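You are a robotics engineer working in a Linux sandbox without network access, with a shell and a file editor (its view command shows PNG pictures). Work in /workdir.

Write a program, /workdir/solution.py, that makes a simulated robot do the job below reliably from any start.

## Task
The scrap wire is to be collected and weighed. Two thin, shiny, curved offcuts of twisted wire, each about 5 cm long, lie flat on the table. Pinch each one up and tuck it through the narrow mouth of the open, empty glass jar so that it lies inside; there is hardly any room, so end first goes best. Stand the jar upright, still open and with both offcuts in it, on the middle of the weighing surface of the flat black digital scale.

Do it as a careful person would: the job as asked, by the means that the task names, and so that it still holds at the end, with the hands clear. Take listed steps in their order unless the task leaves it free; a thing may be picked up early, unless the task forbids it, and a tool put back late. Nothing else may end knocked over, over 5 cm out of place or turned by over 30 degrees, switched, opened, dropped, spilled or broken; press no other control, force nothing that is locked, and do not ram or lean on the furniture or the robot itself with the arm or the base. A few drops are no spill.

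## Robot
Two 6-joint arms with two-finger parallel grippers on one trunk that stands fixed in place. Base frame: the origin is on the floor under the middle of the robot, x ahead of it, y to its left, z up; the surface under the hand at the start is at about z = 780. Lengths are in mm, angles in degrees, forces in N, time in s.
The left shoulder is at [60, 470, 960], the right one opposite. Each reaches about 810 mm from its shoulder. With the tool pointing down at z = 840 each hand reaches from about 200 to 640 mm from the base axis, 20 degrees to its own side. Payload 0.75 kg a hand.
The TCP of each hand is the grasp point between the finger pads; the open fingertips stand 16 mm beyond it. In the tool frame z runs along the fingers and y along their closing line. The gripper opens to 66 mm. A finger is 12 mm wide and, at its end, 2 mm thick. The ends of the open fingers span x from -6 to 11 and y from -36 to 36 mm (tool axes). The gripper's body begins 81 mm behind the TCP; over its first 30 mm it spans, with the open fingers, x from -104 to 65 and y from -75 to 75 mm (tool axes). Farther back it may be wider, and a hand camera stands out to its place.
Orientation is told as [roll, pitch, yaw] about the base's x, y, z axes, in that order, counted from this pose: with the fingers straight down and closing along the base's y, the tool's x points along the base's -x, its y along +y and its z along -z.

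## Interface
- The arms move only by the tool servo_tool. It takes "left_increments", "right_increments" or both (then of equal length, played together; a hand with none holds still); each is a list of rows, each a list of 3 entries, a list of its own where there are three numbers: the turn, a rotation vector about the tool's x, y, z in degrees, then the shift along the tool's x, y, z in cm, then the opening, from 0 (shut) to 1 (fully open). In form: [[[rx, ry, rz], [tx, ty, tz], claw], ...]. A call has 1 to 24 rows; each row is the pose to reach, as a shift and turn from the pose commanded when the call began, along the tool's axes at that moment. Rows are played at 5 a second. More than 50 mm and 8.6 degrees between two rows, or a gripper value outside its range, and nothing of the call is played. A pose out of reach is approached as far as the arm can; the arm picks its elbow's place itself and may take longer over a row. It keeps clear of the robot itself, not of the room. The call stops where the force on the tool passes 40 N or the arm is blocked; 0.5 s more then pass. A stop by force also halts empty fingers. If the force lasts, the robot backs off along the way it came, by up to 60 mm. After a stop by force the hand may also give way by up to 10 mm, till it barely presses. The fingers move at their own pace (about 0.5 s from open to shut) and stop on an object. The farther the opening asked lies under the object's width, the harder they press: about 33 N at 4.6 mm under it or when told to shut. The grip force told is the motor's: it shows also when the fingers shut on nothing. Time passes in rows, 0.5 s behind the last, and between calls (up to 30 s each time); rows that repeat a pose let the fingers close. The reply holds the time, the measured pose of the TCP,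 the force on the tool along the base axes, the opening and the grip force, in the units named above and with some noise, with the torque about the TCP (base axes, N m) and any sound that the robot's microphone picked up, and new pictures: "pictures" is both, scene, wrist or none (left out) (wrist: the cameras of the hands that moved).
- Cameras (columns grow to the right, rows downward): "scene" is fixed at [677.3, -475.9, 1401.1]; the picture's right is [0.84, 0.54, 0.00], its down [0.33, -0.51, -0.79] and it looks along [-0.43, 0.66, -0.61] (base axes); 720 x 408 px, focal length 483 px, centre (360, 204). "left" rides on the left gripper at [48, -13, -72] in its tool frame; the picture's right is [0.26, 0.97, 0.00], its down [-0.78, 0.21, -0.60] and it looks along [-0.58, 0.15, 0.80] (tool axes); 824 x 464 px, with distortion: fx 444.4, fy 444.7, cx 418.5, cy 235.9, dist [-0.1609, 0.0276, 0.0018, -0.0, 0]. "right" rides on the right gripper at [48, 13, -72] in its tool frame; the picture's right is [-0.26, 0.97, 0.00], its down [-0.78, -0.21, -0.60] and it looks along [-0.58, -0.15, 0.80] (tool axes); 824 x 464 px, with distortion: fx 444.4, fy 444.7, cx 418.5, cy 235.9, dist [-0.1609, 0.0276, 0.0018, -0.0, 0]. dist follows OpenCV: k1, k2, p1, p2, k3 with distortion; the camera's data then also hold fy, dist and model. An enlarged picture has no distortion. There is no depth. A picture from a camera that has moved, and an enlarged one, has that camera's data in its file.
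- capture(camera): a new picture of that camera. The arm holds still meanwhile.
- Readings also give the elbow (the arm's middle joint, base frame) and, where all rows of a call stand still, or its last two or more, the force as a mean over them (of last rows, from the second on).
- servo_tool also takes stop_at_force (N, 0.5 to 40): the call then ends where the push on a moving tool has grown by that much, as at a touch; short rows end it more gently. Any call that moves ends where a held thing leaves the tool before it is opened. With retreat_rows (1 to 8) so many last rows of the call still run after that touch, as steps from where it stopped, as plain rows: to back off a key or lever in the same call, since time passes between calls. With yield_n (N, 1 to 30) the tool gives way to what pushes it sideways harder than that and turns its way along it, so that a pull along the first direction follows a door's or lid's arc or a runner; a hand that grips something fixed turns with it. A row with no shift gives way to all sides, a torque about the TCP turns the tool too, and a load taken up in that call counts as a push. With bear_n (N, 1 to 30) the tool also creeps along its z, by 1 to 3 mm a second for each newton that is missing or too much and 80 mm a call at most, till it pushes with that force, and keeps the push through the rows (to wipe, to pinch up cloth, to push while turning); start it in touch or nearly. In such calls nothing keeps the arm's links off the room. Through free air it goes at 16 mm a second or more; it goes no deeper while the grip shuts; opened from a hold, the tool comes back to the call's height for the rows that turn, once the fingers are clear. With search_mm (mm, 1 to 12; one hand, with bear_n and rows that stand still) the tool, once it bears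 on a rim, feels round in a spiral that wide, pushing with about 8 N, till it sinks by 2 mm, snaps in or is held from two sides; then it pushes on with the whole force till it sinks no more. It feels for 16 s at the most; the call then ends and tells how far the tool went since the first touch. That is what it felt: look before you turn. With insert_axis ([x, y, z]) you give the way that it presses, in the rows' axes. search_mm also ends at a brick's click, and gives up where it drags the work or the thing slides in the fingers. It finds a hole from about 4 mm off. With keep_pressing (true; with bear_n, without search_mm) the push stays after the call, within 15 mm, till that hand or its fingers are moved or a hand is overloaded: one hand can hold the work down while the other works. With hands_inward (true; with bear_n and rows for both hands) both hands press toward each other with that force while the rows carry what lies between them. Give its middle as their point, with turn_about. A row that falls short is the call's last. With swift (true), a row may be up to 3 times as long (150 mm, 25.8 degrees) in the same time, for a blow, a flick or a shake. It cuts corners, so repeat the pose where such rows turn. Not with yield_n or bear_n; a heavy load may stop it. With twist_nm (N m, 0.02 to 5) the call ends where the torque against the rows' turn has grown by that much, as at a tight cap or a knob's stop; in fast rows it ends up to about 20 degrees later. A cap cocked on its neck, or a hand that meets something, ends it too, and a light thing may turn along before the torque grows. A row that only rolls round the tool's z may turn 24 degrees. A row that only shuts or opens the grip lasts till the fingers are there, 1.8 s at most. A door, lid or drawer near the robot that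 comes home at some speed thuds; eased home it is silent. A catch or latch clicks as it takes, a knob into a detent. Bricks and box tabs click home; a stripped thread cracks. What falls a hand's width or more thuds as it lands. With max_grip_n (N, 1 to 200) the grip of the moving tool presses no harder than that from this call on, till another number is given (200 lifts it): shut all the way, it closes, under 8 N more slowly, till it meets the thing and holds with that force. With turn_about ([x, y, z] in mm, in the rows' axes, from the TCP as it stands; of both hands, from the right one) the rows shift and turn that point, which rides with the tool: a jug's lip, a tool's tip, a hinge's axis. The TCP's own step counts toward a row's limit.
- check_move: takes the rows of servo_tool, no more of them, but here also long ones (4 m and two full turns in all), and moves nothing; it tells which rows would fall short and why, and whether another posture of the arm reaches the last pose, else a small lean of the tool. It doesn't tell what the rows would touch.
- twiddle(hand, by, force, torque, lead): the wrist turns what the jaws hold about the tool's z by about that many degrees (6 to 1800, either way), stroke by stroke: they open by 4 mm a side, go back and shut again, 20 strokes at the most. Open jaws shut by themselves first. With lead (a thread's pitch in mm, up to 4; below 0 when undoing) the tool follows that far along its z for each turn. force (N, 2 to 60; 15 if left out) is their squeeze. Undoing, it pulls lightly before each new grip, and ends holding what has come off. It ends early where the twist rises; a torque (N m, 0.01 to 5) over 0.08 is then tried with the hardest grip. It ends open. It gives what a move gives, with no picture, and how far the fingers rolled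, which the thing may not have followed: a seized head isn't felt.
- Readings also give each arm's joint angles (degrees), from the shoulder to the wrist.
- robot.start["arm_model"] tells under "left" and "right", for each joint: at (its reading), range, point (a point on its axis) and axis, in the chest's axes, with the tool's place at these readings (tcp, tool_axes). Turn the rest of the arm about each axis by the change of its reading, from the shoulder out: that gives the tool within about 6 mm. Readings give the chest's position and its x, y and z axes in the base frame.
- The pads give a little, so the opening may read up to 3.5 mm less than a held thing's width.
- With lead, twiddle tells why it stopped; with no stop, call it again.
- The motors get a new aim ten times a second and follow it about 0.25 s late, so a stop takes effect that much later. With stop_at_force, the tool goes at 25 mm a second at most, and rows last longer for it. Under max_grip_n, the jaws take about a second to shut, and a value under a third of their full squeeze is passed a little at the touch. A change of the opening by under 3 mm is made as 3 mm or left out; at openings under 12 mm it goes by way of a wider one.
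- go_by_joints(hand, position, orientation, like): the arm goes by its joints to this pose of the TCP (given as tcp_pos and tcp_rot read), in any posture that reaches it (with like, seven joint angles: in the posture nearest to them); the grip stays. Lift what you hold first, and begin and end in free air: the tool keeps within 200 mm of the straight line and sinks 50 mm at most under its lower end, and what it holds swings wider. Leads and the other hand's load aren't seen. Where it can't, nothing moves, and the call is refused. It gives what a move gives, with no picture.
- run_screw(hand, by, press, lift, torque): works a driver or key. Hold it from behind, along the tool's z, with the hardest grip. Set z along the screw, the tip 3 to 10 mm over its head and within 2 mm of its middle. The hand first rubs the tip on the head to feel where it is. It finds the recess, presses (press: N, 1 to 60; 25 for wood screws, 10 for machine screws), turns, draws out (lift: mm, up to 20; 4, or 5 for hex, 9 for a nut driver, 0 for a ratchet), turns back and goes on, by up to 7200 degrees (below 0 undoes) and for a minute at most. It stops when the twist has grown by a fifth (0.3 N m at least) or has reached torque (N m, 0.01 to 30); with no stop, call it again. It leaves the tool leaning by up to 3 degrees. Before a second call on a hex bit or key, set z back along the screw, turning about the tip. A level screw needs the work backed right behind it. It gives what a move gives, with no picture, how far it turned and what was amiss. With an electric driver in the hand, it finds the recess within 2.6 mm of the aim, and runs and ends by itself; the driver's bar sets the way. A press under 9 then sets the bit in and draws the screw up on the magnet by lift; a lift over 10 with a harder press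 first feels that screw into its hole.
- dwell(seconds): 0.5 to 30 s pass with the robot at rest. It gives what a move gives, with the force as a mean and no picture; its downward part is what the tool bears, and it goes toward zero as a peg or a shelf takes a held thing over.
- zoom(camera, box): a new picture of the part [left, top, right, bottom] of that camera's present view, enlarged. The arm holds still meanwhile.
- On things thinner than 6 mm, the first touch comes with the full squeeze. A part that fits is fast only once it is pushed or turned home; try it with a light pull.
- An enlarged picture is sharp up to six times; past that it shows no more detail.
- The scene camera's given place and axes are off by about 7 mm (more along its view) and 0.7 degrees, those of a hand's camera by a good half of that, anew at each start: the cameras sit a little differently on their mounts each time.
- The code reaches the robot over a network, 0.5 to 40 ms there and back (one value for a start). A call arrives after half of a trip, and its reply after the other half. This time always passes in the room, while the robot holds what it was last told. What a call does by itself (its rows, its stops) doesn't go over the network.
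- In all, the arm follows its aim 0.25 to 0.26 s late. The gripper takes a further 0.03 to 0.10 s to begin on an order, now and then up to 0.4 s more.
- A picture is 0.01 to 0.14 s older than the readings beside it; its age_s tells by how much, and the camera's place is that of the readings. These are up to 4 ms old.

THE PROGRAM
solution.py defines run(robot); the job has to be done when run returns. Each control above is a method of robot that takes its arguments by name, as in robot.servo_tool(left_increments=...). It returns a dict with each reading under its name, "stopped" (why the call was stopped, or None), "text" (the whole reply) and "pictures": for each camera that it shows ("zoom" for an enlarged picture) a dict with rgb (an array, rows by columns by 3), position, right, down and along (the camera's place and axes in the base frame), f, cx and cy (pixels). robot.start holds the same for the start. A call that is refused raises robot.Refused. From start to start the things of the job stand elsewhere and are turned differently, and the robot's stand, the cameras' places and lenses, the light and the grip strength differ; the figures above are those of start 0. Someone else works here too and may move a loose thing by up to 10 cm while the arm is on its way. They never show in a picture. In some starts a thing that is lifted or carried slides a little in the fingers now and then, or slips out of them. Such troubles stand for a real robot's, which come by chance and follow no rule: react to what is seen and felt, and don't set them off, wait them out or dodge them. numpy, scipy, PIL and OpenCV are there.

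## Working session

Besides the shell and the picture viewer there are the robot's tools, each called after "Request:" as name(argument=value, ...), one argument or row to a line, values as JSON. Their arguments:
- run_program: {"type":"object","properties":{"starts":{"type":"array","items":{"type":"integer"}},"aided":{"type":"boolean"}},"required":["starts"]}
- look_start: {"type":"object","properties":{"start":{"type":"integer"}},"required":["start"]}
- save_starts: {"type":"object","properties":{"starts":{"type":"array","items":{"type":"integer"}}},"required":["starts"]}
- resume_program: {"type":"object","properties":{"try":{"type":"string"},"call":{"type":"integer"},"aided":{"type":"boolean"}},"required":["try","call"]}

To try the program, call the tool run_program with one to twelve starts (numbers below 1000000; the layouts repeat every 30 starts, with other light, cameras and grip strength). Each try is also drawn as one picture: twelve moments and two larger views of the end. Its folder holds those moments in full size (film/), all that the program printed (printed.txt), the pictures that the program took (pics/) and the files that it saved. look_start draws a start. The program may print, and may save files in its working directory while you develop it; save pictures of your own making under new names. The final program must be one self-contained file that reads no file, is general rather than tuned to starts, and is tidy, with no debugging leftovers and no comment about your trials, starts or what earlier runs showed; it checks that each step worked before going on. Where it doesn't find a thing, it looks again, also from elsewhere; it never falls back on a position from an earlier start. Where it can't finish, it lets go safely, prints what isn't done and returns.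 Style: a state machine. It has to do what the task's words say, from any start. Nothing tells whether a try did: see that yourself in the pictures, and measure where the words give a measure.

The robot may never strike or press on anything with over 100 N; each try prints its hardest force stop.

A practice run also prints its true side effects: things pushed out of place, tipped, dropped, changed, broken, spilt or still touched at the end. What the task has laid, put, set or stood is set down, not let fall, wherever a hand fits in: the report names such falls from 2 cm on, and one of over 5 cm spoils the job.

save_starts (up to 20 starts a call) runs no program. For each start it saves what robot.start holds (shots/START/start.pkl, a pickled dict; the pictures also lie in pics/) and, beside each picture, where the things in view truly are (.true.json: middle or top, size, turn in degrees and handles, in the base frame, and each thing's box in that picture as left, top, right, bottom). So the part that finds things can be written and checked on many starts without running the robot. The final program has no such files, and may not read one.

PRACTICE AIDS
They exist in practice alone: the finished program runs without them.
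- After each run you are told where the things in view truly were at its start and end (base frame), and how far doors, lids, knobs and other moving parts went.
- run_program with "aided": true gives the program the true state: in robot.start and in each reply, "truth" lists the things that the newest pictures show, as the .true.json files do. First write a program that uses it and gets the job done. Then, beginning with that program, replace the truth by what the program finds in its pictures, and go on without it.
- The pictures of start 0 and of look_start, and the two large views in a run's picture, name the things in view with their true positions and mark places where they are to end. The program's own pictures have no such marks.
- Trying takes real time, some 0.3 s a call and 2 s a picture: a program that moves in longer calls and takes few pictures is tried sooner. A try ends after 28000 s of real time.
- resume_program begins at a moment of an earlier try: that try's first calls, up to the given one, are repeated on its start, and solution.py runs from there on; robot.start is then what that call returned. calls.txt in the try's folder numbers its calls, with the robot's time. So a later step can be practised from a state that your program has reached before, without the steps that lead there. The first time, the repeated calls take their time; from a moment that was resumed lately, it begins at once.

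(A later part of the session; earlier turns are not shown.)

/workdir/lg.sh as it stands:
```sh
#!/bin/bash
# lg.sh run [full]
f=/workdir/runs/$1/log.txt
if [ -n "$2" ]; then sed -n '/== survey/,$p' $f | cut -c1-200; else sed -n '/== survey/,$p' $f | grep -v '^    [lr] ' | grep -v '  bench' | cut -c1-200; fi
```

Request:
run_program(
  starts=[94,103,104,106,108,109,110,112,113,114,115,116],
)

```text
start 94: the program ran to its end; ended at 915 s after 543 calls; force stops 0; side effects: jar empty tipped; picture: runs/014_start94/film.png
truly, at the start (base frame, mm): twisted copper offcut middle [467.0, -53.0, 781.0], turned -74.0 degrees; empty bead jar middle [476.0, 42.0, 826.0], turned 65.0 degrees; twisted brass offcut middle [366.0, 79.0, 781.0], turned -100.0 degrees; bead scale pan top [488.0, 250.0, 798.0], turned -90.0 degrees; bead scale tare button middle [384.0, 195.0, 799.0], slid to -0.0 (shut 0.0, open 2.0); lid of the empty bead jar middle [370.0, -100.0, 787.0], turned -90.0 degrees; bead scale middle [470.0, 250.0, 789.0], turned -90.0 degrees; coiler crank middle [655.0, 312.0, 899.0], turned to 0.0 degrees (shut 0.0, open 360.0)
truly, at the end (base frame, mm): twisted copper offcut middle [381.0, 36.0, 787.0], turned -32.0 degrees; empty bead jar middle [376.0, 49.0, 810.0], turned -120.0 degrees; bead scale pan top [488.0, 250.0, 798.0], turned -90.0 degrees; coiler crank middle [655.0, 312.0, 899.0], turned to 0.0 degrees (shut 0.0, open 360.0); bead scale middle [470.0, 250.0, 789.0], turned -90.0 degrees; trailing bead plant middle [653.0, -397.0, 837.0], turned -90.0 degrees; bead scale tare button middle [384.0, 195.0, 799.0], slid to -0.0 (shut 0.0, open 2.0); flat copper tree middle [658.0, -511.0, 821.0], turned -90.0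 degrees; little copper tree middle [661.0, -604.0, 820.0], turned -90.0 degrees; small bead plant middle [642.0, -686.0, 815.0], turned -90.0 degrees; coiler reel middle [728.0, 400.0, 820.0], turned to 0.0 degrees (shut 0.0, open 360.0)
truly, parts that move: bead scale tare button slides from 0 (shut) to 2 (open) mm: -0 at the start, -0 to -0 on the way, -0 at the end; coiler crank turns from 0 (shut) to 360 (open) degrees: 0 at the start, 0 to 0 on the way, 0 at the end; coiler reel turns from 0 (shut) to 360 (open) degrees: 0 at the start, 0 to 0 on the way, 0 at the end; turntable switch slides from 0 (shut) to 16 (open) mm: 0 at the start, 0 to 0 on the way, 0 at the end
Trouble in CARRY: stopped in row 6 (left hand): the held thing left the tool; the commande
Not done: the jar was not seen standing on the middle of the scale.
cali surv coun choo appr pinc aim tuck coun choo appr pinc aim tuck coun choo chec gras carr reco surv surv surv surv surv surv surv surv surv surv surv surv surv give with

start 103: the program ran to its end; ended at 213 s after 116 calls; force stops 0; side effects: none; picture: runs/014_start103/film.png
truly, at the start (base frame, mm): twisted copper offcut middle [457.0, -65.0, 781.0], turned 105.0 degrees; empty bead jar middle [515.0, 81.0, 826.0], turned 127.0 degrees; twisted brass offcut middle [310.0, 66.0, 781.0], turned 50.0 degrees; bead scale pan top [438.0, 250.0, 798.0], turned -90.0 degrees; lid of the empty bead jar middle [320.0, -100.0, 787.0], turned -90.0 degrees; bead scale tare button middle [334.0, 195.0, 799.0], slid to -0.0 (shut 0.0, open 2.0); bead scale middle [420.0, 250.0, 789.0], turned -90.0 degrees; coiler crank middle [605.0, 312.0, 899.0], turned to 0.0 degrees (shut 0.0, open 360.0); tree pendant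 in its resin mould middle [605.0, -45.0, 786.0], turned -90.0 degrees
truly, at the end (base frame, mm): twisted copper offcut middle [442.0, 248.0, 806.0], turned -122.0 degrees; empty bead jar middle [441.0, 248.0, 844.0], turned 151.0 degrees; twisted brass offcut middle [442.0, 247.0, 803.0], turned -133.0 degrees; bead scale pan top [438.0, 250.0, 798.0], turned -90.0 degrees; trailing bead plant middle [603.0, -397.0, 837.0], turned -90.0 degrees; flat copper tree middle [608.0, -511.0, 821.0], turned -90.0 degrees; bead scale middle [420.0, 250.0, 789.0], turned -90.0 degrees; little copper tree middle [611.0, -603.0, 820.0], turned -90.0 degrees; bead scale tare button middle [334.0, 195.0, 799.0], slid to -0.0 (shut 0.0, open 2.0); mixed chip tree middle [710.0, -417.0, 843.0], turned -90.0 degrees; small bead plant middle [592.0, -685.0, 815.0], turned -90.0 degrees; lime bead wisteria middle [712.0, -544.0, 850.0], turned -90.0 degrees; lacy copper tree middle [651.0, -289.0, 846.0], turned -90.0 degrees
truly, parts that move: bead scale tare button slides from 0 (shut) to 2 (open) mm: -0 at the start, -0 to -0 on the way, -0 at the end; coiler crank turns from 0 (shut) to 360 (open) degrees: 0 at the start, 0 to 0 on the way, 0 at the end; coiler reel turns from 0 (shut) to 360 (open) degrees: 0 at the start, 0 to 0 on the way, 0 at the end; turntable switch slides from 0 (shut) to 16 (open) mm: 0 at the start, 0 to 0 on the way, 0 at the end
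cali surv coun choo appr pinc aim tuck coun choo appr pinc aim tuck coun choo chec gras carr coun choo insp with

start 104: the program ran to its end; ended at 314 s after 170 calls; force stops 0; side effects: none; picture: runs/014_start104/film.png
truly, at the start (base frame, mm): twisted copper offcut middle [538.0, -7.0, 781.0], turned -19.0 degrees; empty bead jar middle [485.0, 116.0, 826.0], turned -88.0 degrees; twisted brass offcut middle [364.0, 133.0, 781.0], turned 5.0 degrees; bead scale pan top [488.0, 300.0, 798.0], turned -90.0 degrees; bead scale tare button middle [384.0, 245.0, 799.0], slid to -0.0 (shut 0.0, open 2.0); small bead plant middle [642.0, -636.0, 815.0], turned -90.0 degrees; garnet chip tree middle [662.0, -741.0, 821.0], turned -90.0 degrees; little copper tree middle [661.0, -554.0, 820.0], turned -90.0 degrees; bead scale middle [470.0, 300.0, 789.0], turned -90.0 degrees; black chip tree middle [726.0, -687.0, 838.0], turned -90.0 degrees; flat copper tree middle [658.0, -461.0, 821.0], turned -90.0 degrees; amber chip tree middle [694.0, -819.0, 862.0], turned -90.0 degrees; lid of the empty bead jar middle [370.0, -50.0, 787.0], turned -90.0 degrees; bronze bead tree middle [748.0, -587.0, 820.0], turned -90.0 degrees; bead lavender pot middle [657.0, -877.0, 833.0], turned -90.0 degrees
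truly, at the end (base frame, mm): twisted copper offcut middle [474.0, 308.0, 803.0], turned -120.0 degrees; empty bead jar middle [489.0, 300.0, 844.0], turned -69.0 degrees; twisted brass offcut middle [485.0, 305.0, 805.0], turned -144.0 degrees; bead scale pan top [488.0, 300.0, 798.0], turned -90.0 degrees; coiler crank middle [655.0, 362.0, 899.0], turned to 0.0 degrees (shut 0.0, open 360.0); bead scale middle [470.0, 300.0, 789.0], turned -90.0 degrees; bead scale tare button middle [384.0, 245.0, 799.0], slid to -0.0 (shut 0.0, open 2.0); flat copper tree middle [658.0, -461.0, 821.0], turned -90.0 degrees; trailing bead plant middle [653.0, -347.0, 837.0], turned -90.0 degrees; little copper tree middle [661.0, -554.0, 820.0], turned -90.0 degrees; small bead plant middle [642.0, -636.0, 815.0], turned -90.0 degrees; coiler reel middle [728.0, 450.0, 820.0], turned to 0.0 degrees (shut 0.0, open 360.0)
truly, parts that move: bead scale tare button slides from 0 (shut) to 2 (open) mm: -0 at the start, -0 to -0 on the way, -0 at the end; coiler crank turns from 0 (shut) to 360 (open) degrees: 0 at the start, 0 to 0 on the way, 0 at the end; coiler reel turns from 0 (shut) to 360 (open) degrees: 0 at the start, 0 to 0 on the way, 0 at the end; turntable switch slides from 0 (shut) to 16 (open) mm: 0 at the start, 0 to 0 on the way, 0 at the end
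cali surv coun choo appr pinc aim tuck coun choo appr pinc aim lay_ surv coun choo appr pinc aim tuck coun choo chec gras carr coun choo insp with

start 106: the program ran to its end; ended at 213 s after 112 calls; force stops 1, the hardest at 42 N; side effects: none; picture: runs/014_start106/film.png
truly, at the start (base frame, mm): twisted copper offcut middle [402.0, -147.0, 781.0], turned 135.0 degrees; empty bead jar middle [475.0, -52.0, 826.0], turned -20.0 degrees; twisted brass offcut middle [364.0, 83.0, 781.0], turned -101.0 degrees; bead scale pan top [438.0, 250.0, 798.0], turned -90.0 degrees; bead scale tare button middle [334.0, 195.0, 799.0], slid to -0.0 (shut 0.0, open 2.0); lid of the empty bead jar middle [320.0, -100.0, 787.0], turned -90.0 degrees; bead scale middle [420.0, 250.0, 789.0], turned -90.0 degrees; coiler crank middle [605.0, 312.0, 899.0], turned to 0.0 degrees (shut 0.0, open 360.0); tree pendant in its resin mould middle [605.0, -45.0, 786.0], turned -90.0 degrees
truly, at the end (base frame, mm): twisted copper offcut middle [441.0, 248.0, 805.0], turned -79.0 degrees; empty bead jar middle [440.0, 250.0, 844.0], turned 1.0 degrees; twisted brass offcut middle [427.0, 252.0, 803.0], turned 77.0 degrees; bead scale pan top [438.0, 250.0, 798.0], turned -90.0 degrees; coiler crank middle [605.0, 312.0, 899.0], turned to 0.0 degrees (shut 0.0, open 360.0); trailing bead plant middle [603.0, -397.0, 837.0], turned -90.0 degrees; flat copper tree middle [608.0, -511.0, 821.0], turned -90.0 degrees; bead scale middle [420.0, 250.0, 789.0], turned -90.0 degrees; little copper tree middle [611.0, -604.0, 820.0], turned -90.0 degrees; bead scale tare button middle [334.0, 195.0, 799.0], slid to -0.0 (shut 0.0, open 2.0); coiler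 reel middle [678.0, 400.0, 820.0], turned to 0.0 degrees (shut 0.0, open 360.0); mixed chip tree middle [710.0, -417.0, 843.0], turned -90.0 degrees; small bead plant middle [592.0, -686.0, 815.0], turned -90.0 degrees; lime bead wisteria middle [712.0, -544.0, 850.0], turned -90.0 degrees; dusting brush middle [605.0, 680.0, 788.0], turned -90.0 degrees; turquoise sapling set in fresh resin middle [688.0, 568.0, 830.0], turned -90.0 degrees
truly, parts that move: bead scale tare button slides from 0 (shut) to 2 (open) mm: -0 at the start, -0 to -0 on the way, -0 at the end; coiler crank turns from 0 (shut) to 360 (open) degrees: 0 at the start, 0 to 0 on the way, 0 at the end; coiler reel turns from 0 (shut) to 360 (open) degrees: 0 at the start, 0 to 0 on the way, 0 at the end; turntable switch slides from 0 (shut) to 16 (open) mm: 0 at the start, 0 to 0 on the way, 0 at the end
Trouble in PINCH: stopped in row 1 (right hand): the force on the tool passed its limit at
cali surv coun choo appr pinc aim tuck coun choo appr pinc reco aim tuck coun choo chec gras carr coun choo insp with

start 108: the program ran to its end; ended at 215 s after 116 calls; force stops 0; side effects: none; picture: runs/014_start108/film.png
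truly, at the start (base frame, mm): twisted copper offcut middle [355.0, 49.0, 781.0], turned -18.0 degrees; empty bead jar middle [513.0, 82.0, 826.0], turned -44.0 degrees; twisted brass offcut middle [276.0, 110.0, 781.0], turned -140.0 degrees; bead scale pan top [438.0, 300.0, 798.0], turned -90.0 degrees; lid of the empty bead jar middle [320.0, -50.0, 787.0], turned -90.0 degrees; bead scale tare button middle [334.0, 245.0, 799.0], slid to -0.0 (shut 0.0, open 2.0); bead scale middle [420.0, 300.0, 789.0], turned -90.0 degrees; coiler crank middle [605.0, 362.0, 899.0], turned to 0.0 degrees (shut 0.0, open 360.0); tree pendant in its resin mould middle [605.0, 5.0, 786.0], turned -90.0 degrees
truly, at the end (base frame, mm): twisted copper offcut middle [441.0, 295.0, 805.0], turned 48.0 degrees; empty bead jar middle [438.0, 297.0, 844.0], turned -27.0 degrees; twisted brass offcut middle [438.0, 297.0, 803.0], turned -85.0 degrees; bead scale pan top [438.0, 300.0, 798.0], turned -90.0 degrees; coiler crank middle [605.0, 362.0, 899.0], turned to 0.0 degrees (shut 0.0, open 360.0); bead scale middle [420.0, 300.0, 789.0], turned -90.0 degrees; flat copper tree middle [608.0, -461.0, 821.0], turned -90.0 degrees; trailing bead plant middle [603.0, -347.0, 837.0], turned -90.0 degrees; bead scale tare button middle [334.0, 245.0, 799.0], slid to -0.0 (shut 0.0, open 2.0); little copper tree middle [611.0, -554.0, 820.0], turned -90.0 degrees; small bead plant middle [592.0, -636.0, 815.0], turned -90.0 degrees; lime bead wisteria middle [712.0, -494.0, 850.0], turned -90.0 degrees; mixed chip tree middle [710.0, -367.0, 843.0], turned -90.0 degrees; bronze bead tree middle [698.0, -587.0, 820.0], turned -90.0 degrees; black chip tree middle [676.0, -687.0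, 838.0], turned -90.0 degrees; garnet chip tree middle [612.0, -741.0, 821.0], turned -90.0 degrees
truly, parts that move: bead scale tare button slides from 0 (shut) to 2 (open) mm: -0 at the start, -0 to -0 on the way, -0 at the end; coiler crank turns from 0 (shut) to 360 (open) degrees: 0 at the start, 0 to 0 on the way, 0 at the end; coiler reel turns from 0 (shut) to 360 (open) degrees: 0 at the start, 0 to 0 on the way, 0 at the end; turntable switch slides from 0 (shut) to 16 (open) mm: 0 at the start, 0 to 0 on the way, 0 at the end
cali surv coun choo appr pinc aim tuck coun choo appr pinc aim tuck coun choo chec gras carr coun choo insp with

start 109: the program ran to its end; ended at 210 s after 113 calls; force stops 0; side effects: none; picture: runs/014_start109/film.png
truly, at the start (base frame, mm): twisted copper offcut middle [463.0, -119.0, 781.0], turned -124.0 degrees; empty bead jar middle [431.0, 23.0, 826.0], turned -178.0 degrees; twisted brass offcut middle [346.0, -66.0, 781.0], turned -130.0 degrees; bead scale pan top [438.0, 200.0, 798.0], turned -90.0 degrees; bead scale tare button middle [334.0, 145.0, 799.0], slid to -0.0 (shut 0.0, open 2.0); lid of the empty bead jar middle [320.0, -150.0, 787.0], turned -90.0 degrees; bead scale middle [420.0, 200.0, 789.0], turned -90.0 degrees; coiler crank middle [605.0, 262.0, 899.0], turned to 0.0 degrees (shut 0.0, open 360.0); tree pendant in its resin mould middle [605.0, -95.0, 786.0], turned -90.0 degrees
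truly, at the end (base frame, mm): twisted copper offcut middle [441.0, 200.0, 803.0], turned 55.0 degrees; empty bead jar middle [439.0, 198.0, 844.0], turned -159.0 degrees; twisted brass offcut middle [444.0, 200.0, 805.0], turned -50.0 degrees; bead scale pan top [438.0, 200.0, 798.0], turned -90.0 degrees; trailing bead plant middle [603.0, -447.0, 837.0], turned -90.0 degrees; coiler crank middle [605.0, 262.0, 899.0], turned to 0.0 degrees (shut 0.0, open 360.0); flat copper tree middle [608.0, -561.0, 821.0], turned -90.0 degrees; bead scale middle [420.0, 200.0, 789.0], turned -90.0 degrees; dusting brush middle [605.0, 630.0, 788.0], turned -90.0 degrees; mixed chip tree middle [710.0, -467.0, 843.0], turned -90.0 degrees; lacy copper tree middle [651.0, -339.0, 846.0], turned -90.0 degrees; little copper tree middle [611.0, -653.0, 820.0], turned -90.0 degrees; coiler reel middle [678.0, 350.0, 820.0], turned to 0.0 degrees (shut 0.0, open 360.0); turquoise sapling set in fresh resin middle [688.0, 519.0, 830.0], turned -90.0 degrees; lime bead wisteria middle [712.0, -594.0, 850.0], turned -90.0 degrees; bead scale tare button middle [334.0, 145.0, 799.0], slid to -0.0 (shut 0.0, open 2.0)
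truly, parts that move: bead scale tare button slides from 0 (shut) to 2 (open) mm: -0 at the start, -0 to -0 on the way, -0 at the end; coiler crank turns from 0 (shut) to 360 (open) degrees: 0 at the start, 0 to 0 on the way, 0 at the end; coiler reel turns from 0 (shut) to 360 (open) degrees: 0 at the start, 0 to 0 on the way, 0 at the end; turntable switch slides from 0 (shut) to 16 (open) mm: 0 at the start, 0 to 0 on the way, 0 at the end
cali surv coun choo appr pinc aim aim tuck coun choo appr pinc aim tuck coun choo chec gras carr coun choo insp with

start 110: the program ran to its end; ended at 218 s after 118 calls; force stops 1, the hardest at 40 N; side effects: none; picture: runs/014_start110/film.png
truly, at the start (base frame, mm): twisted copper offcut middle [427.0, -71.0, 781.0], turned -117.0 degrees; empty bead jar middle [470.0, 109.0, 826.0], turned 128.0 degrees; twisted brass offcut middle [448.0, 21.0, 781.0], turned 113.0 degrees; bead scale pan top [438.0, 250.0, 798.0], turned -90.0 degrees; lid of the empty bead jar middle [320.0, -100.0, 787.0], turned -90.0 degrees; bead scale tare button middle [334.0, 195.0, 799.0], slid to -0.0 (shut 0.0, open 2.0); bead scale middle [420.0, 250.0, 789.0], turned -90.0 degrees; coiler crank middle [605.0, 312.0, 899.0], turned to 0.0 degrees (shut 0.0, open 360.0); tree pendant in its resin mould middle [605.0, -45.0, 786.0], turned -90.0 degrees
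truly, at the end (base frame, mm): twisted copper offcut middle [436.0, 245.0, 805.0], turned 144.0 degrees; empty bead jar middle [439.0, 249.0, 844.0], turned 139.0 degrees; twisted brass offcut middle [455.0, 245.0, 803.0], turned -99.0 degrees; bead scale pan top [438.0, 250.0, 798.0], turned -90.0 degrees; coiler crank middle [605.0, 312.0, 899.0], turned to 0.0 degrees (shut 0.0, open 360.0); trailing bead plant middle [603.0, -397.0, 837.0], turned -90.0 degrees; flat copper tree middle [608.0, -511.0, 821.0], turned -90.0 degrees; bead scale middle [420.0, 250.0, 789.0], turned -90.0 degrees; little copper tree middle [611.0, -603.0, 820.0], turned -90.0 degrees; bead scale tare button middle [334.0, 195.0, 799.0], slid to -0.0 (shut 0.0, open 2.0); coiler reel middle [678.0, 400.0, 820.0], turned to 0.0 degrees (shut 0.0, open 360.0); small bead plant middle [592.0, -685.0, 815.0], turned -90.0 degrees; mixed chip tree middle [710.0, -417.0, 843.0], turned -90.0 degrees; lime bead wisteria middle [712.0, -544.0, 850.0], turned -90.0 degrees; lacy copper tree middle [651.0, -289.0, 846.0], turned -90.0 degrees; bronze bead tree middle [698.0, -637.0, 820.0], turned -90.0 degrees
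truly, parts that move: bead scale tare button slides from 0 (shut) to 2 (open) mm: -0 at the start, -0 to -0 on the way, -0 at the end; coiler crank turns from 0 (shut) to 360 (open) degrees: 0 at the start, 0 to 0 on the way, 0 at the end; coiler reel turns from 0 (shut) to 360 (open) degrees: 0 at the start, 0 to 0 on the way, 0 at the end; turntable switch slides from 0 (shut) to 16 (open) mm: 0 at the start, 0 to 0 on the way, 0 at the end
Trouble in PINCH: stopped in row 1 (right hand): the force on the tool passed its limit at
cali surv coun choo appr pinc aim tuck coun choo appr pinc reco aim tuck coun choo chec gras carr coun choo insp with

start 112: the program ran to its end; ended at 302 s after 160 calls; force stops 0; side effects: none; picture: runs/014_start112/film.png
truly, at the start (base frame, mm): twisted copper offcut middle [507.0, -79.0, 781.0], turned -126.0 degrees; empty bead jar middle [404.0, 68.0, 826.0], turned 139.0 degrees; twisted brass offcut middle [488.0, -1.0, 781.0], turned 53.0 degrees; bead scale pan top [438.0, 250.0, 798.0], turned -90.0 degrees; bead scale tare button middle [334.0, 195.0, 799.0], slid to -0.0 (shut 0.0, open 2.0); lid of the empty bead jar middle [320.0, -100.0, 787.0], turned -90.0 degrees; bead scale middle [420.0, 250.0, 789.0], turned -90.0 degrees; coiler crank middle [605.0, 312.0, 899.0], turned to 0.0 degrees (shut 0.0, open 360.0); tree pendant in its resin mould middle [605.0, -45.0, 786.0], turned -90.0 degrees; bead dish middle [700.0, 200.0, 806.0], turned -90.0 degrees; coiler reel middle [678.0, 400.0, 820.0], turned to 0.0 degrees (shut 0.0, open 360.0)
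truly, at the end (base frame, mm): twisted copper offcut middle [438.0, 254.0, 803.0], turned 15.0 degrees; empty bead jar middle [439.0, 248.0, 844.0], turned 153.0 degrees; twisted brass offcut middle [439.0, 248.0, 803.0], turned 11.0 degrees; bead scale pan top [438.0, 250.0, 798.0], turned -90.0 degrees; trailing bead plant middle [603.0, -397.0, 837.0], turned -90.0 degrees; flat copper tree middle [608.0, -511.0, 821.0], turned -90.0 degrees; bead scale middle [420.0, 250.0, 789.0], turned -90.0 degrees; little copper tree middle [611.0, -603.0, 820.0], turned -90.0 degrees; bead scale tare button middle [334.0, 195.0, 799.0], slid to -0.0 (shut 0.0, open 2.0); mixed chip tree middle [710.0, -417.0, 843.0], turned -90.0 degrees; small bead plant middle [592.0, -685.0, 815.0], turned -90.0 degrees; lime bead wisteria middle [712.0, -544.0, 850.0], turned -90.0 degrees; lacy copper tree middle [651.0, -289.0, 846.0], turned -90.0 degrees
truly, parts that move: bead scale tare button slides from 0 (shut) to 2 (open) mm: -0 at the start, -0 to -0 on the way, -0 at the end; coiler crank turns from 0 (shut) to 360 (open) degrees: 0 at the start, 0 to 0 on the way, 0 at the end; coiler reel turns from 0 (shut) to 360 (open) degrees: 0 at the start, 0 to 0 on the way, 0 at the end; turntable switch slides from 0 (shut) to 16 (open) mm: 0 at the start, 0 to 0 on the way, 0 at the end
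Trouble in CARRY: stopped in row 7 (left hand): the held thing left the tool; the commande
cali surv coun choo appr pinc aim tuck coun choo appr pinc aim tuck coun choo chec gras carr reco surv coun choo chec gras carr coun choo insp with

start 113: the program ran to its end; ended at 235 s after 134 calls; force stops 0; side effects: none; picture: runs/014_start113/film.png
truly, at the start (base frame, mm): twisted copper offcut middle [526.0, -206.0, 781.0], turned -121.0 degrees; empty bead jar middle [529.0, 40.0, 826.0], turned 100.0 degrees; twisted brass offcut middle [424.0, -119.0, 781.0], turned -179.0 degrees; bead scale pan top [438.0, 200.0, 798.0], turned -90.0 degrees; lid of the empty bead jar middle [320.0, -150.0, 787.0], turned -90.0 degrees; bead scale tare button middle [334.0, 145.0, 799.0], slid to -0.0 (shut 0.0, open 2.0); bead scale middle [420.0, 200.0, 789.0], turned -90.0 degrees; tree pendant in its resin mould middle [605.0, -95.0, 786.0], turned -90.0 degrees; coiler crank middle [605.0, 262.0, 899.0], turned to 0.0 degrees (shut 0.0, open 360.0); lacy copper tree middle [651.0, -339.0, 846.0], turned -90.0 degrees
truly, at the end (base frame, mm): twisted copper offcut middle [442.0, 198.0, 805.0], turned 61.0 degrees; empty bead jar middle [439.0, 200.0, 844.0], turned 117.0 degrees; twisted brass offcut middle [439.0, 203.0, 803.0], turned -21.0 degrees; bead scale pan top [437.0, 204.0, 798.0], turned -88.0 degrees; trailing bead plant middle [603.0, -447.0, 837.0], turned -90.0 degrees; coiler crank middle [605.0, 262.0, 899.0], turned to 0.0 degrees (shut 0.0, open 360.0); flat copper tree middle [608.0, -561.0, 821.0], turned -90.0 degrees; mixed chip tree middle [710.0, -467.0, 843.0], turned -90.0 degrees; lacy copper tree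 middle [651.0, -339.0, 846.0], turned -90.0 degrees; bead scale middle [419.0, 204.0, 789.0], turned -88.0 degrees; dusting brush middle [605.0, 630.0, 788.0], turned -90.0 degrees; little copper tree middle [611.0, -653.0, 820.0], turned -90.0 degrees; coiler reel middle [678.0, 350.0, 820.0], turned to 0.0 degrees (shut 0.0, open 360.0); lime bead wisteria middle [712.0, -594.0, 850.0], turned -90.0 degrees; olive pebble tree middle [738.0, -366.0, 850.0], turned -90.0 degrees; small bead plant middle [592.0, -735.0, 815.0], turned -90.0 degrees
truly, parts that move: bead scale tare button slides from 0 (shut) to 2 (open) mm: -0 at the start, -0 to -0 on the way, -0 at the end; coiler crank turns from 0 (shut) to 360 (open) degrees: 0 at the start, 0 to 0 on the way, 0 at the end; coiler reel turns from 0 (shut) to 360 (open) degrees: 0 at the start, 0 to 0 on the way, 0 at the end; turntable switch slides from 0 (shut) to 16 (open) mm: 0 at the start, 0 to 0 on the way, 0 at the end; turntable plate turns from 0 (shut) to 360 (open) degrees: 0 at the start, 0 to 0 on the way, 0 at the end
cali surv coun choo appr pinc aim tuck coun choo appr pinc aim tuck coun choo chec gras carr coun choo chec gras carr coun choo insp with

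start 114: the program ran to its end; ended at 574 s after 309 calls; force stops 0; side effects: none; picture: runs/014_start114/film.png
truly, at the start (base frame, mm): twisted copper offcut middle [525.0, -26.0, 781.0], turned 27.0 degrees; empty bead jar middle [504.0, 84.0, 826.0], turned 70.0 degrees; twisted brass offcut middle [284.0, 45.0, 781.0], turned -15.0 degrees; bead scale pan top [438.0, 300.0, 798.0], turned -90.0 degrees; lid of the empty bead jar middle [320.0, -50.0, 787.0], turned -90.0 degrees; bead scale tare button middle [334.0, 245.0, 799.0], slid to -0.0 (shut 0.0, open 2.0); bead scale middle [420.0, 300.0, 789.0], turned -90.0 degrees; coiler crank middle [605.0, 362.0, 899.0], turned to 0.0 degrees (shut 0.0, open 360.0); tree pendant in its resin mould middle [605.0, 5.0, 786.0], turned -90.0 degrees
truly, at the end (base frame, mm): twisted copper offcut middle [449.0, 306.0, 803.0], turned 123.0 degrees; empty bead jar middle [437.0, 298.0, 844.0], turned 86.0 degrees; twisted brass offcut middle [284.0, 45.0, 781.0], turned -15.0 degrees; bead scale pan top [438.0, 300.0, 798.0], turned -90.0 degrees; coiler crank middle [605.0, 362.0, 899.0], turned to 0.0 degrees (shut 0.0, open 360.0); bead scale middle [420.0, 300.0, 789.0], turned -90.0 degrees; flat copper tree middle [608.0, -461.0, 821.0], turned -90.0 degrees; trailing bead plant middle [603.0, -347.0, 837.0], turned -90.0 degrees; bead scale tare button middle [334.0, 245.0, 799.0], slid to -0.0 (shut 0.0, open 2.0); little copper tree middle [611.0, -553.0, 820.0], turned -90.0 degrees; small bead plant middle [592.0, -635.0, 815.0], turned -90.0 degrees; lime bead wisteria middle [712.0, -494.0, 850.0], turned -90.0 degrees; mixed chip tree middle [710.0, -367.0,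 843.0], turned -90.0 degrees; bronze bead tree middle [698.0, -587.0, 820.0], turned -90.0 degrees; black chip tree middle [676.0, -687.0, 838.0], turned -90.0 degrees; garnet chip tree middle [612.0, -741.0, 821.0], turned -90.0 degrees
truly, parts that move: bead scale tare button slides from 0 (shut) to 2 (open) mm: -0 at the start, -0 to -0 on the way, -0 at the end; coiler crank turns from 0 (shut) to 360 (open) degrees: 0 at the start, 0 to 0 on the way, 0 at the end; coiler reel turns from 0 (shut) to 360 (open) degrees: 0 at the start, 0 to 0 on the way, 0 at the end
Not done: only 1 of the 2 offcuts were seen in the jar.
Not done: the jar was not seen standing on the middle of the scale.
cali surv coun choo appr pinc aim tuck coun choo surv coun choo surv coun choo surv coun choo chec gras carr coun choo surv coun choo give with

start 115: the program ran to its end; ended at 817 s after 479 calls; force stops 0; side effects: none; picture: runs/014_start115/film.png
truly, at the start (base frame, mm): twisted copper offcut middle [508.0, -110.0, 781.0], turned -88.0 degrees; empty bead jar middle [443.0, 17.0, 826.0], turned 131.0 degrees; twisted brass offcut middle [440.0, -178.0, 781.0], turned -111.0 degrees; bead scale pan top [438.0, 200.0, 798.0], turned -90.0 degrees; lid of the empty bead jar middle [320.0, -150.0, 787.0], turned -90.0 degrees; bead scale tare button middle [334.0, 145.0, 799.0], slid to -0.0 (shut 0.0, open 2.0); bead scale middle [420.0, 200.0, 789.0], turned -90.0 degrees; tree pendant in its resin mould middle [605.0, -95.0, 786.0], turned -90.0 degrees; coiler crank middle [605.0, 262.0, 899.0], turned to 0.0 degrees (shut 0.0, open 360.0); lacy copper tree middle [651.0, -339.0, 846.0], turned -90.0 degrees; pliers middle [671.0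, -18.0, 788.0], turned 0.0 degrees
truly, at the end (base frame, mm): twisted copper offcut middle [508.0, -110.0, 781.0], turned -88.0 degrees; empty bead jar middle [443.0, 17.0, 826.0], turned 131.0 degrees; twisted brass offcut middle [440.0, -178.0, 781.0], turned -111.0 degrees; bead scale pan top [438.0, 200.0, 798.0], turned -90.0 degrees; trailing bead plant middle [603.0, -447.0, 837.0], turned -90.0 degrees; coiler crank middle [605.0, 262.0, 899.0], turned to 0.0 degrees (shut 0.0, open 360.0); flat copper tree middle [608.0, -561.0, 821.0], turned -90.0 degrees; dusting brush middle [605.0, 630.0, 788.0], turned -90.0 degrees; bead scale middle [420.0, 200.0, 789.0], turned -90.0 degrees; mixed chip tree middle [710.0, -467.0, 843.0], turned -90.0 degrees; lacy copper tree middle [651.0, -339.0, 846.0], turned -90.0 degrees; little copper tree middle [611.0, -653.0, 820.0], turned -90.0 degrees; coiler reel middle [678.0, 350.0, 820.0], turned to 0.0 degrees (shut 0.0, open 360.0); turquoise sapling set in fresh resin middle [688.0, 519.0, 830.0], turned -90.0 degrees; lime bead wisteria middle [712.0, -594.0, 850.0], turned -90.0 degrees; bead scale tare button middle [334.0, 145.0, 799.0], slid to -0.0 (shut 0.0, open 2.0)
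truly, parts that move: bead scale tare button slides from 0 (shut) to 2 (open) mm: -0 at the start, -0 to -0 on the way, -0 at the end; coiler crank turns from 0 (shut) to 360 (open) degrees: 0 at the start, 0 to 0 on the way, 0 at the end; coiler reel turns from 0 (shut) to 360 (open) degrees: 0 at the start, 0 to 0 on the way, 0 at the end; turntable switch slides from 0 (shut) to 16 (open) mm: 0 at the start, 0 to 0 on the way, 0 at the end; turntable plate turns from 0 (shut) to 360 (open) degrees: 0 at the start, 0 to 0 on the way, 0 at the end
Not done: only 0 of the 2 offcuts were seen in the jar.
Not done: the jar was not seen standing on the middle of the scale.
cali surv surv surv surv surv surv surv surv surv surv surv surv surv surv give with

start 116: the program ran to its end; ended at 235 s after 121 calls; force stops 0; side effects: none; picture: runs/014_start116/film.png
truly, at the start (base frame, mm): twisted copper offcut middle [428.0, -163.0, 781.0], turned -30.0 degrees; empty bead jar middle [515.0, -11.0, 826.0], turned 123.0 degrees; twisted brass offcut middle [440.0, 109.0, 781.0], turned 160.0 degrees; bead scale pan top [438.0, 250.0, 798.0], turned -90.0 degrees; lid of the empty bead jar middle [320.0, -100.0, 787.0], turned -90.0 degrees; bead scale tare button middle [334.0, 195.0, 799.0], slid to -0.0 (shut 0.0, open 2.0); bead scale middle [420.0, 250.0, 789.0], turned -90.0 degrees; tree pendant in its resin mould middle [605.0, -45.0, 786.0], turned -90.0 degrees; lacy copper tree middle [651.0, -289.0, 846.0], turned -90.0 degrees; coiler crank middle [605.0, 312.0, 899.0], turned to 0.0 degrees (shut 0.0, open 360.0); trailing bead plant middle [603.0, -397.0, 837.0], turned -90.0 degrees
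truly, at the end (base frame, mm): twisted copper offcut middle [441.0, 247.0, 803.0], turned 34.0 degrees; empty bead jar middle [440.0, 250.0, 844.0], turned 139.0 degrees; twisted brass offcut middle [443.0, 266.0, 803.0], turned -5.0 degrees; bead scale pan top [438.0, 250.0, 798.0], turned -90.0 degrees; coiler crank middle [605.0, 312.0, 899.0], turned to 0.0 degrees (shut 0.0, open 360.0); trailing bead plant middle [603.0, -397.0, 837.0], turned -90.0 degrees; flat copper tree middle [608.0, -511.0, 821.0], turned -90.0 degrees; bead scale middle [420.0, 250.0, 789.0], turned -90.0 degrees; little copper tree middle [611.0, -603.0, 820.0], turned -90.0 degrees; bead scale tare button middle [334.0, 195.0, 799.0], slid to -0.0 (shut 0.0, open 2.0); mixed chip tree middle [710.0, -417.0, 843.0], turned -90.0 degrees; small bead plant middle [592.0, -685.0, 815.0], turned -90.0 degrees; lime bead wisteria middle [712.0, -544.0, 850.0], turned -90.0 degrees; lacy copper tree middle [651.0, -289.0, 846.0], turned -90.0 degrees; bronze bead tree middle [698.0, -637.0, 820.0], turned -90.0 degrees
truly, parts that move: bead scale tare button slides from 0 (shut) to 2 (open) mm: -0 at the start, -0 to -0 on the way, -0 at the end; coiler crank turns from 0 (shut) to 360 (open) degrees: 0 at the start, 0 to 0 on the way, 0 at the end; coiler reel turns from 0 (shut) to 360 (open) degrees: 0 at the start, 0 to 0 on the way, 0 at the end; turntable switch slides from 0 (shut) to 16 (open) mm: 0 at the start, 0 to 0 on the way, 0 at the end
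cali surv coun choo appr pinc aim tuck coun choo appr pinc aim tuck coun choo chec gras carr coun choo insp with
```

```bash
cd /workdir && echo 115; ./lg.sh 014_start115 | grep -v look | head -12; echo 114; ./lg.sh 014_start114 | grep -v look | head -16;  echo 94; ./lg.sh 014_start94 1 | sed -n '/== check_scale/,/== survey/p' | cut -c1-220; echo 113;  ./lg.sh 014_start113 1 | sed -n '/== check_scale/,$p' | cut -c1-220
```

```text
115
== survey inside 0
   find_scale [([681.0, 359.0, 798.0], 0, 0.28)]
   find_jar [([435.2, 16.0, 780.0], 0, np.float64(0.35))]
   find_jar [([544.4, 297.7, 798.0], 0, np.float64(0.09))]
== survey inside 0
   find_scale [([680.0, 359.0, 798.0], 0, 0.27)]
   find_jar [([435.2, 16.0, 780.0], 0, np.float64(0.32))]
   find_jar [([586.3, 302.0, 798.0], 0, np.float64(0.14))]
== survey inside 0
   find_scale [([681.0, 308.0, 798.0], 0, 0.21)]
   find_jar [([435.3, 16.0, 780.0], 0, np.float64(0.3))]
   find_jar [([591.2, 282.4, 798.0], 0, np.float64(0.1))]
114
== survey inside 0
   find_scale [([416.0, 302.0, 798.0], 0, 0.67)]
   find_jar [([502.7, 87.3, 780.0], 0, np.float64(0.53))]
   find_jar [([503.5, 94.0, 798.0], 0, np.float64(0.09))]
   find_wires [([282.9, 44.8, 781.5], 162, 0.51), ([524.0, -21.6, 781.5], 30, 0.42), ([256.2, 51.7, 781.5], 340, 0.26), ([626.7, 20.5, 781.5], 324, 0.26), ([301.9, 51.0, 781.5], 236, 0.25), ([589.1, 1
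   find_wires [([290.2, 43.0, 781.5], 190, 0.31)]
   find_wires [([525.9, -22.6, 781.5], 30, 0.47)]
   find_wires [([257.6, 52.8, 781.5], 324, 0.25)]
   find_wires [([626.3, 20.5, 781.5], 324, 0.26)]
   find_wires [([291.3, 42.8, 781.5], 192, 0.26)]
   find_wires [([589.4, 167.6, 781.5], 106, 0.25)]
== count inside 0
   find_jar [([503.7, 86.9, 780.0], 0, np.float64(0.67))]
   wires_in_jar [([520.5, 92.5, 786.0], 300, 0.12), ([503.3, 72.9, 786.0], 180, 0.06)]
   find_jar [([503.3, 86.9, 780.0], 0, np.float64(0.63))]
   wires_in_jar [([503.3, 101.3, 786.0], 0, 0.1), ([502.9, 72.9, 786.0], 180, 0.05)]
94
== check_scale inside 2
    l 13 tcp [ 451.3  273.5 1012.7] q [15.3 18.  77.9 26.8 88.  84.9] lead [-0.1 -2.5  0.4 -0.1 -0.1  0. ] gap 66.0 F [19. -8.  2.] t 156.1
  look 29 left check_scale
   find_scale [([464.0, 253.0, 798.0], 0, 0.49)]
== grasp_jar inside 2
    l 16 tcp [465.9  51.2 912.4] q [ 43.4  35.7  66.9   9.7  56.4 159.8] lead [-0.  -0.2 -0.1  0.3 -0.2 -0.3] gap 66.0 F [ 3. -2.  6.] t 160.4
  look 30 left grasp_jar
   find_jar [([471.9, 44.7, 780.0], 0, np.float64(0.68))]
    l 2 tcp [466.8  50.3 896.1] q [ 43.4  36.9  68.    9.9  54.1 159.3] lead [-0.3 -0.3 -0.1  0.3 -0.2 -0.2] gap 66.0 F [ 4. -3.  6.] t 161.4
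    l 2 tcp [467.2  49.7 896.4] q [ 43.4  36.8  68.1  10.1  53.8 159.3] lead [-0.2 -0.2 -1.3  0.1  0.1  0.3] gap 66.0 F [-15.  13.  -1.] t 162.4
    l 2 tcp [468.9  50.  898. ] q [ 43.4  36.9  67.7   9.7  54.  159.5] lead [-0.2 -0.3 -0.9 -0.1  0.1  0. ] gap 66.0 F [-17.  16.  -2.] t 163.3
    l 6 tcp [467.8  50.9 872.7] q [ 43.3  38.4  70.   10.4  50.6 158.5] lead [-0.1 -0.3 -0.   0.1 -0.3 -0. ] gap 66.0 F [ 3. -4.  7.] t 165.1
    l 1 tcp [468.   50.9 872.8] q [ 43.3  38.4  69.9  10.4  50.6 158.5] lead [ 0.1 -1.3 -0.5 -0.  -0.1 -0.1] gap 66.0 F [ 2. -0.  0.] t 165.8
    l 4 tcp [467.8  51.  873.1] q [ 43.3  38.4  69.8  10.1  50.9 158.9] lead [-0.  -1.3 -0.4  0.3 -0.4 -0.5] gap 45.7 F [-12.  12.   1.] t 167.3
== carry inside 2
    l 5 tcp [468.5  51.7 898. ] q [ 43.4  37.2  66.8   9.1  55.5 160.1] lead [-0.1 -3.2 -0.9  0.4  0.1 -0.3] gap 45.7 F [ -1.   2. -10.] t 168.9
  BLOCKED stopped in row 6 (left hand): the held thing left the tool; the commanded pose is now the measured one | 
    l 12 tcp [471.9 145.1 901.7] q [ 35.6  25.1  87.2  10.3  47.  159.2] lead [0. 0. 0. 0. 0. 0.] gap 0.0 F [ 1.  0. -1.] t 171.0
Trouble in CARRY: stopped in row 6 (left hand): the held thing left the tool; the commanded pose is now the measured one
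== recover inside 2
    l 1 tcp [473.  144.5 903.6] q [ 35.6  25.1  86.9  10.3  47.1 159.1] lead [ 0.1 -1.4 -0.2  0.  -0.2 -0. ] gap 0.0 F [ 0.  0. -6.] t 171.8
    l 4 tcp [473.5 144.7 904.4] q [ 35.6  25.   86.9  10.1  47.  159.2] lead [ 0.  -1.4 -0.2  0.2 -0.1 -0.1] gap 18.0 F [ 2. -1. -6.] t 173.3
    l 22 tcp [ 372.8  475.6 1103. ] q [ -0.6 -12.   94.8   0.7  89.8  -0.7] lead [ 0.5 -0.7  0.2 -1.   0.3  0.4] gap 18.0 F [14. -0.  5.] t 178.2
== survey inside 2
113
== check_scale inside 2
    l 13 tcp [ 406.5  212.  1006.2] q [25.1 12.7 87.2 24.9 80.1 98.9] lead [-0.3 -2.4  0.   0.2  0.6 -0.4] gap 66.1 F [16. -9.  1.] t 181.8
  look 29 left check_scale
   find_scale [([421.0, 197.0, 798.0], 0, 0.42)]
== grasp_jar inside 2
    l 16 tcp [522.8  44.2 908.5] q [ 40.   44.6  53.1   8.   59.6 159.4] lead [ 0.1 -0.6  0.4  0.4 -0.5 -0.5] gap 66.1 F [ 3. -2.  5.] t 186.1
  look 30 left grasp_jar
   find_jar [([528.1, 37.0, 780.0], 0, np.float64(0.71))]
    l 2 tcp [522.5  43.8 894.9] q [ 40.   45.1  54.9   8.5  57.2 158.7] lead [ 0.1 -0.7  0.6  0.2 -0.9 -0.3] gap 66.1 F [ 3. -2.  6.] t 187.1
    l 5 tcp [522.8  43.5 870.7] q [ 40.   46.3  57.5   8.9  53.1 158.1] lead [ 0.1 -0.6  0.4  0.3 -0.6 -0.4] gap 66.1 F [ 4. -2.  6.] t 188.6
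    l 1 tcp [523.8  43.3 872.4] q [ 40.   46.3  57.2   8.7  53.3 158. ] lead [-0.  -1.2 -0.1  0.2 -0.3  0.1] gap 66.1 F [-15.  12.  -3.] t 189.3
    l 4 tcp [523.6  42.5 873.6] q [ 40.   46.3  56.9   9.   53.5 157.8] lead [-0.  -1.2  0.1 -0.2 -0.6  0.3] gap 45.6 F [-9.  8.  0.] t 190.8
== carry inside 2
    l 5 tcp [523.9  42.1 892.3] q [ 40.   46.1  53.4   8.6  58.  158.4] lead [-0.  -3.3 -0.7 -0.2  0.   0.6] gap 45.6 F [  1.  -2. -10.] t 192.3
    l 11 tcp [431.  203.9 897.1] q [ 31.9  12.7 109.4  13.3  35.8 151.3] lead [-0.2 -2.6  0.3  0.3 -0.5 -0.1] gap 44.5 F [14. -9. -5.] t 195.0
    l 6 tcp [434.1 202.1 891.7] q [ 31.9  13.3 110.4  14.6  32.7 150.4] lead [-0.1  0.3  0.6  0.1 -0.5 -0.4] gap 44.5 F [ 1.  0. 15.] t 196.7
    l 1 tcp [434.1 202.1 891.8] q [ 31.9  13.2 110.5  14.7  32.6 150.3] lead [-0.  -1.3 -0.4 -0.1 -0.1  0.2] gap 44.5 F [-3.  0. -5.] t 197.4
    l 4 tcp [434.2 203.  891.9] q [ 31.9  13.2 110.4  14.1  32.7 150.6] lead [-0.  -1.2 -0.4  0.5 -0.2 -0.1] gap 65.4 F [-2.  1. -0.] t 199.8
    l 6 tcp [434.3 203.4 930.3] q [ 31.8   9.7 106.8  11.5  40.2 153.8] lead [-0.  -2.3 -0.8  0.1  0.3 -0.1] gap 65.4 F [ 1. -0. -9.] t 201.5
== count inside 2
    l 7 tcp [425.8 206.6 938. ] q [ 32.1   7.7 107.8  11.1  41.5 144.2] lead [ 0.2 -2.1 -0.1 -0.   0.3 -0.4] gap 65.4 F [12. -7. -4.] t 203.4
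  look 31 left count
   find_jar [([460.6, 171.0, 798.0], 0, np.float64(0.57))]
   wires_in_jar [([463.8, 166.6, 804.0], 228, 0.64), ([469.0, 171.4, 804.0], 180, 0.47)]
== choose inside 2
== check_scale inside 2
    l 7 tcp [ 411.   205.4 1013.7] q [ 33.2   0.8 101.6   9.1  53.7 147.2] lead [ 0.2 -2.  -0.9 -0.1  0.4  0.3] gap 65.4 F [ 2.  0. -9.] t 206.3
  look 32 left check_scale
   find_scale [([419.0, 202.0, 798.0], 2, 0.46)]
== grasp_jar inside 2
    l 7 tcp [457.9 176.  933.8] q [ 33.8  17.4  93.5   7.3  49.8 158.2] lead [ 0.1 -0.2 -0.9  0.1 -0.   0.1] gap 65.4 F [-10.  10.   0.] t 208.7
  look 33 left grasp_jar
   find_jar [([460.6, 170.4, 798.0], 0, np.float64(0.55))]
    l 3 tcp [453.9 177.1 913.9] q [ 33.8  18.7  95.3   8.2  47.7 157.1] lead [ 0.1 -0.2 -0.1 -0.1 -0.4  0.2] gap 65.4 F [ 2. -2.  6.] t 209.9
    l 2 tcp [457.6 175.4 917.3] q [ 33.8  18.8  94.7   7.9  47.5 157.5] lead [ 0.1 -0.2 -0.8 -0.2 -0.2  0.2] gap 65.4 F [-5.  3.  3.] t 210.8
    l 2 tcp [452.5 179.2 910.6] q [ 33.8  18.8  95.9   7.7  47.6 157.6] lead [ 0.1 -0.2 -0.6  0.1  0.4  0.1] gap 65.4 F [-4.  4.  2.] t 211.7
    l 2 tcp [456.7 176.5 916.6] q [ 33.8  18.9  94.6   7.5  48.1 157.8] lead [ 0.1 -0.3 -0.6  0.2 -0.1 -0.1] gap 65.4 F [-12.   9.  -1.] t 212.6
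    l 6 tcp [454.5 177.  891. ] q [ 33.8  20.6  97.3   8.5  43.7 156.4] lead [ 0.1 -0.1 -0.1  0.1 -0.3 -0. ] gap 65.4 F [ 2. -2.  7.] t 214.3
    l 1 tcp [454.4 177.  890.8] q [ 33.8  20.6  97.4   8.6  43.7 156.3] lead [-0.  -1.1 -0.4  0.1  0.   0.1] gap 65.4 F [-0.  1. -1.] t 215.0
    l 4 tcp [454.5 177.  891. ] q [ 33.9  20.6  97.3   8.4  43.6 156.4] lead [-0.1 -1.1 -0.4  0.2  0.  -0.1] gap 45.2 F [-1.  1. -1.] t 216.5
== carry inside 2
    l 3 tcp [454.3 177.3 901.3] q [ 33.8  20.   95.9   8.1  46.4 156.9] lead [-0.  -2.6 -0.6 -0.1 -0.2  0.2] gap 45.2 F [  0.  -0. -11.] t 217.6
    l 3 tcp [431.4 203.4 901.9] q [ 32.7  14.2 104.9   8.7  43.  156. ] lead [-0.2 -2.5  0.2  0.2 -0.4 -0.1] gap 45.2 F [14. -9. -4.] t 218.7
    l 6 tcp [432.2 202.8 890.8] q [ 32.6  15.1 106.    9.6  40.5 154.9] lead [-0.   0.1  0.5 -0.3 -1.   0.2] gap 45.2 F [ 1. -1. 12.] t 220.4
    l 1 tcp [432.1 202.8 890.9] q [ 32.6  15.1 106.    9.6  40.5 155.1] lead [-0.1 -1.2 -0.4  0.2 -0.2 -0.2] gap 45.2 F [-7.  4. -4.] t 221.2
    l 4 tcp [432.7 203.5 891. ] q [ 32.6  15.1 105.9   9.2  40.5 155.2] lead [-0.1 -1.2 -0.4  0.6 -0.2 -0.4] gap 66.1 F [-2.  2. -1.] t 223.5
    l 7 tcp [432.7 202.6 933.6] q [ 32.8  11.3 102.5   7.8  47.2 157.5] lead [ 0.1 -2.1 -0.9  0.1  0.3 -0.2] gap 66.1 F [ 1. -0. -8.] t 225.4
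== count inside 2
    l 7 tcp [426.6 205.6 939.6] q [ 32.1   7.7 107.7  11.5  41.4 143.8] lead [-0.1 -2.1 -0.2  0.1 -0.1 -0.1] gap 66.1 F [12. -9. -1.] t 227.3
  look 34 left count
   find_jar [([439.4, 197.4, 798.0], 0, np.float64(0.43))]
   wires_in_jar [([443.4, 195.4, 804.0], 240, 0.73), ([439.4, 199.8, 804.0], 156, 0.61)]
== choose inside 2
== inspect inside 2
    l 7 tcp [ 409.   204.2 1013.4] q [ 33.5   0.6 102.    9.1  53.4 147.3] lead [-0.  -1.8 -1.1  0.1  0.5 -0.1] gap 66.1 F [ 2.  0. -9.] t 230.2
  look 35 left inspect
   find_scale [([419.0, 202.0, 798.0], 2, 0.47)]
== withdraw inside 2
    l 19 tcp [ 382.3  466.4 1095.6] q [ -0.2 -10.5  95.1   0.3  89.9   0.1] lead [ 0.  -1.4 -1.1 -0.2  0.4 -0.3] gap 66.1 F [ 3. -1. -8.] t 235.1
cali surv coun choo appr pinc aim tuck coun choo appr pinc aim tuck coun choo chec gras carr coun choo chec gras carr coun choo insp with
```

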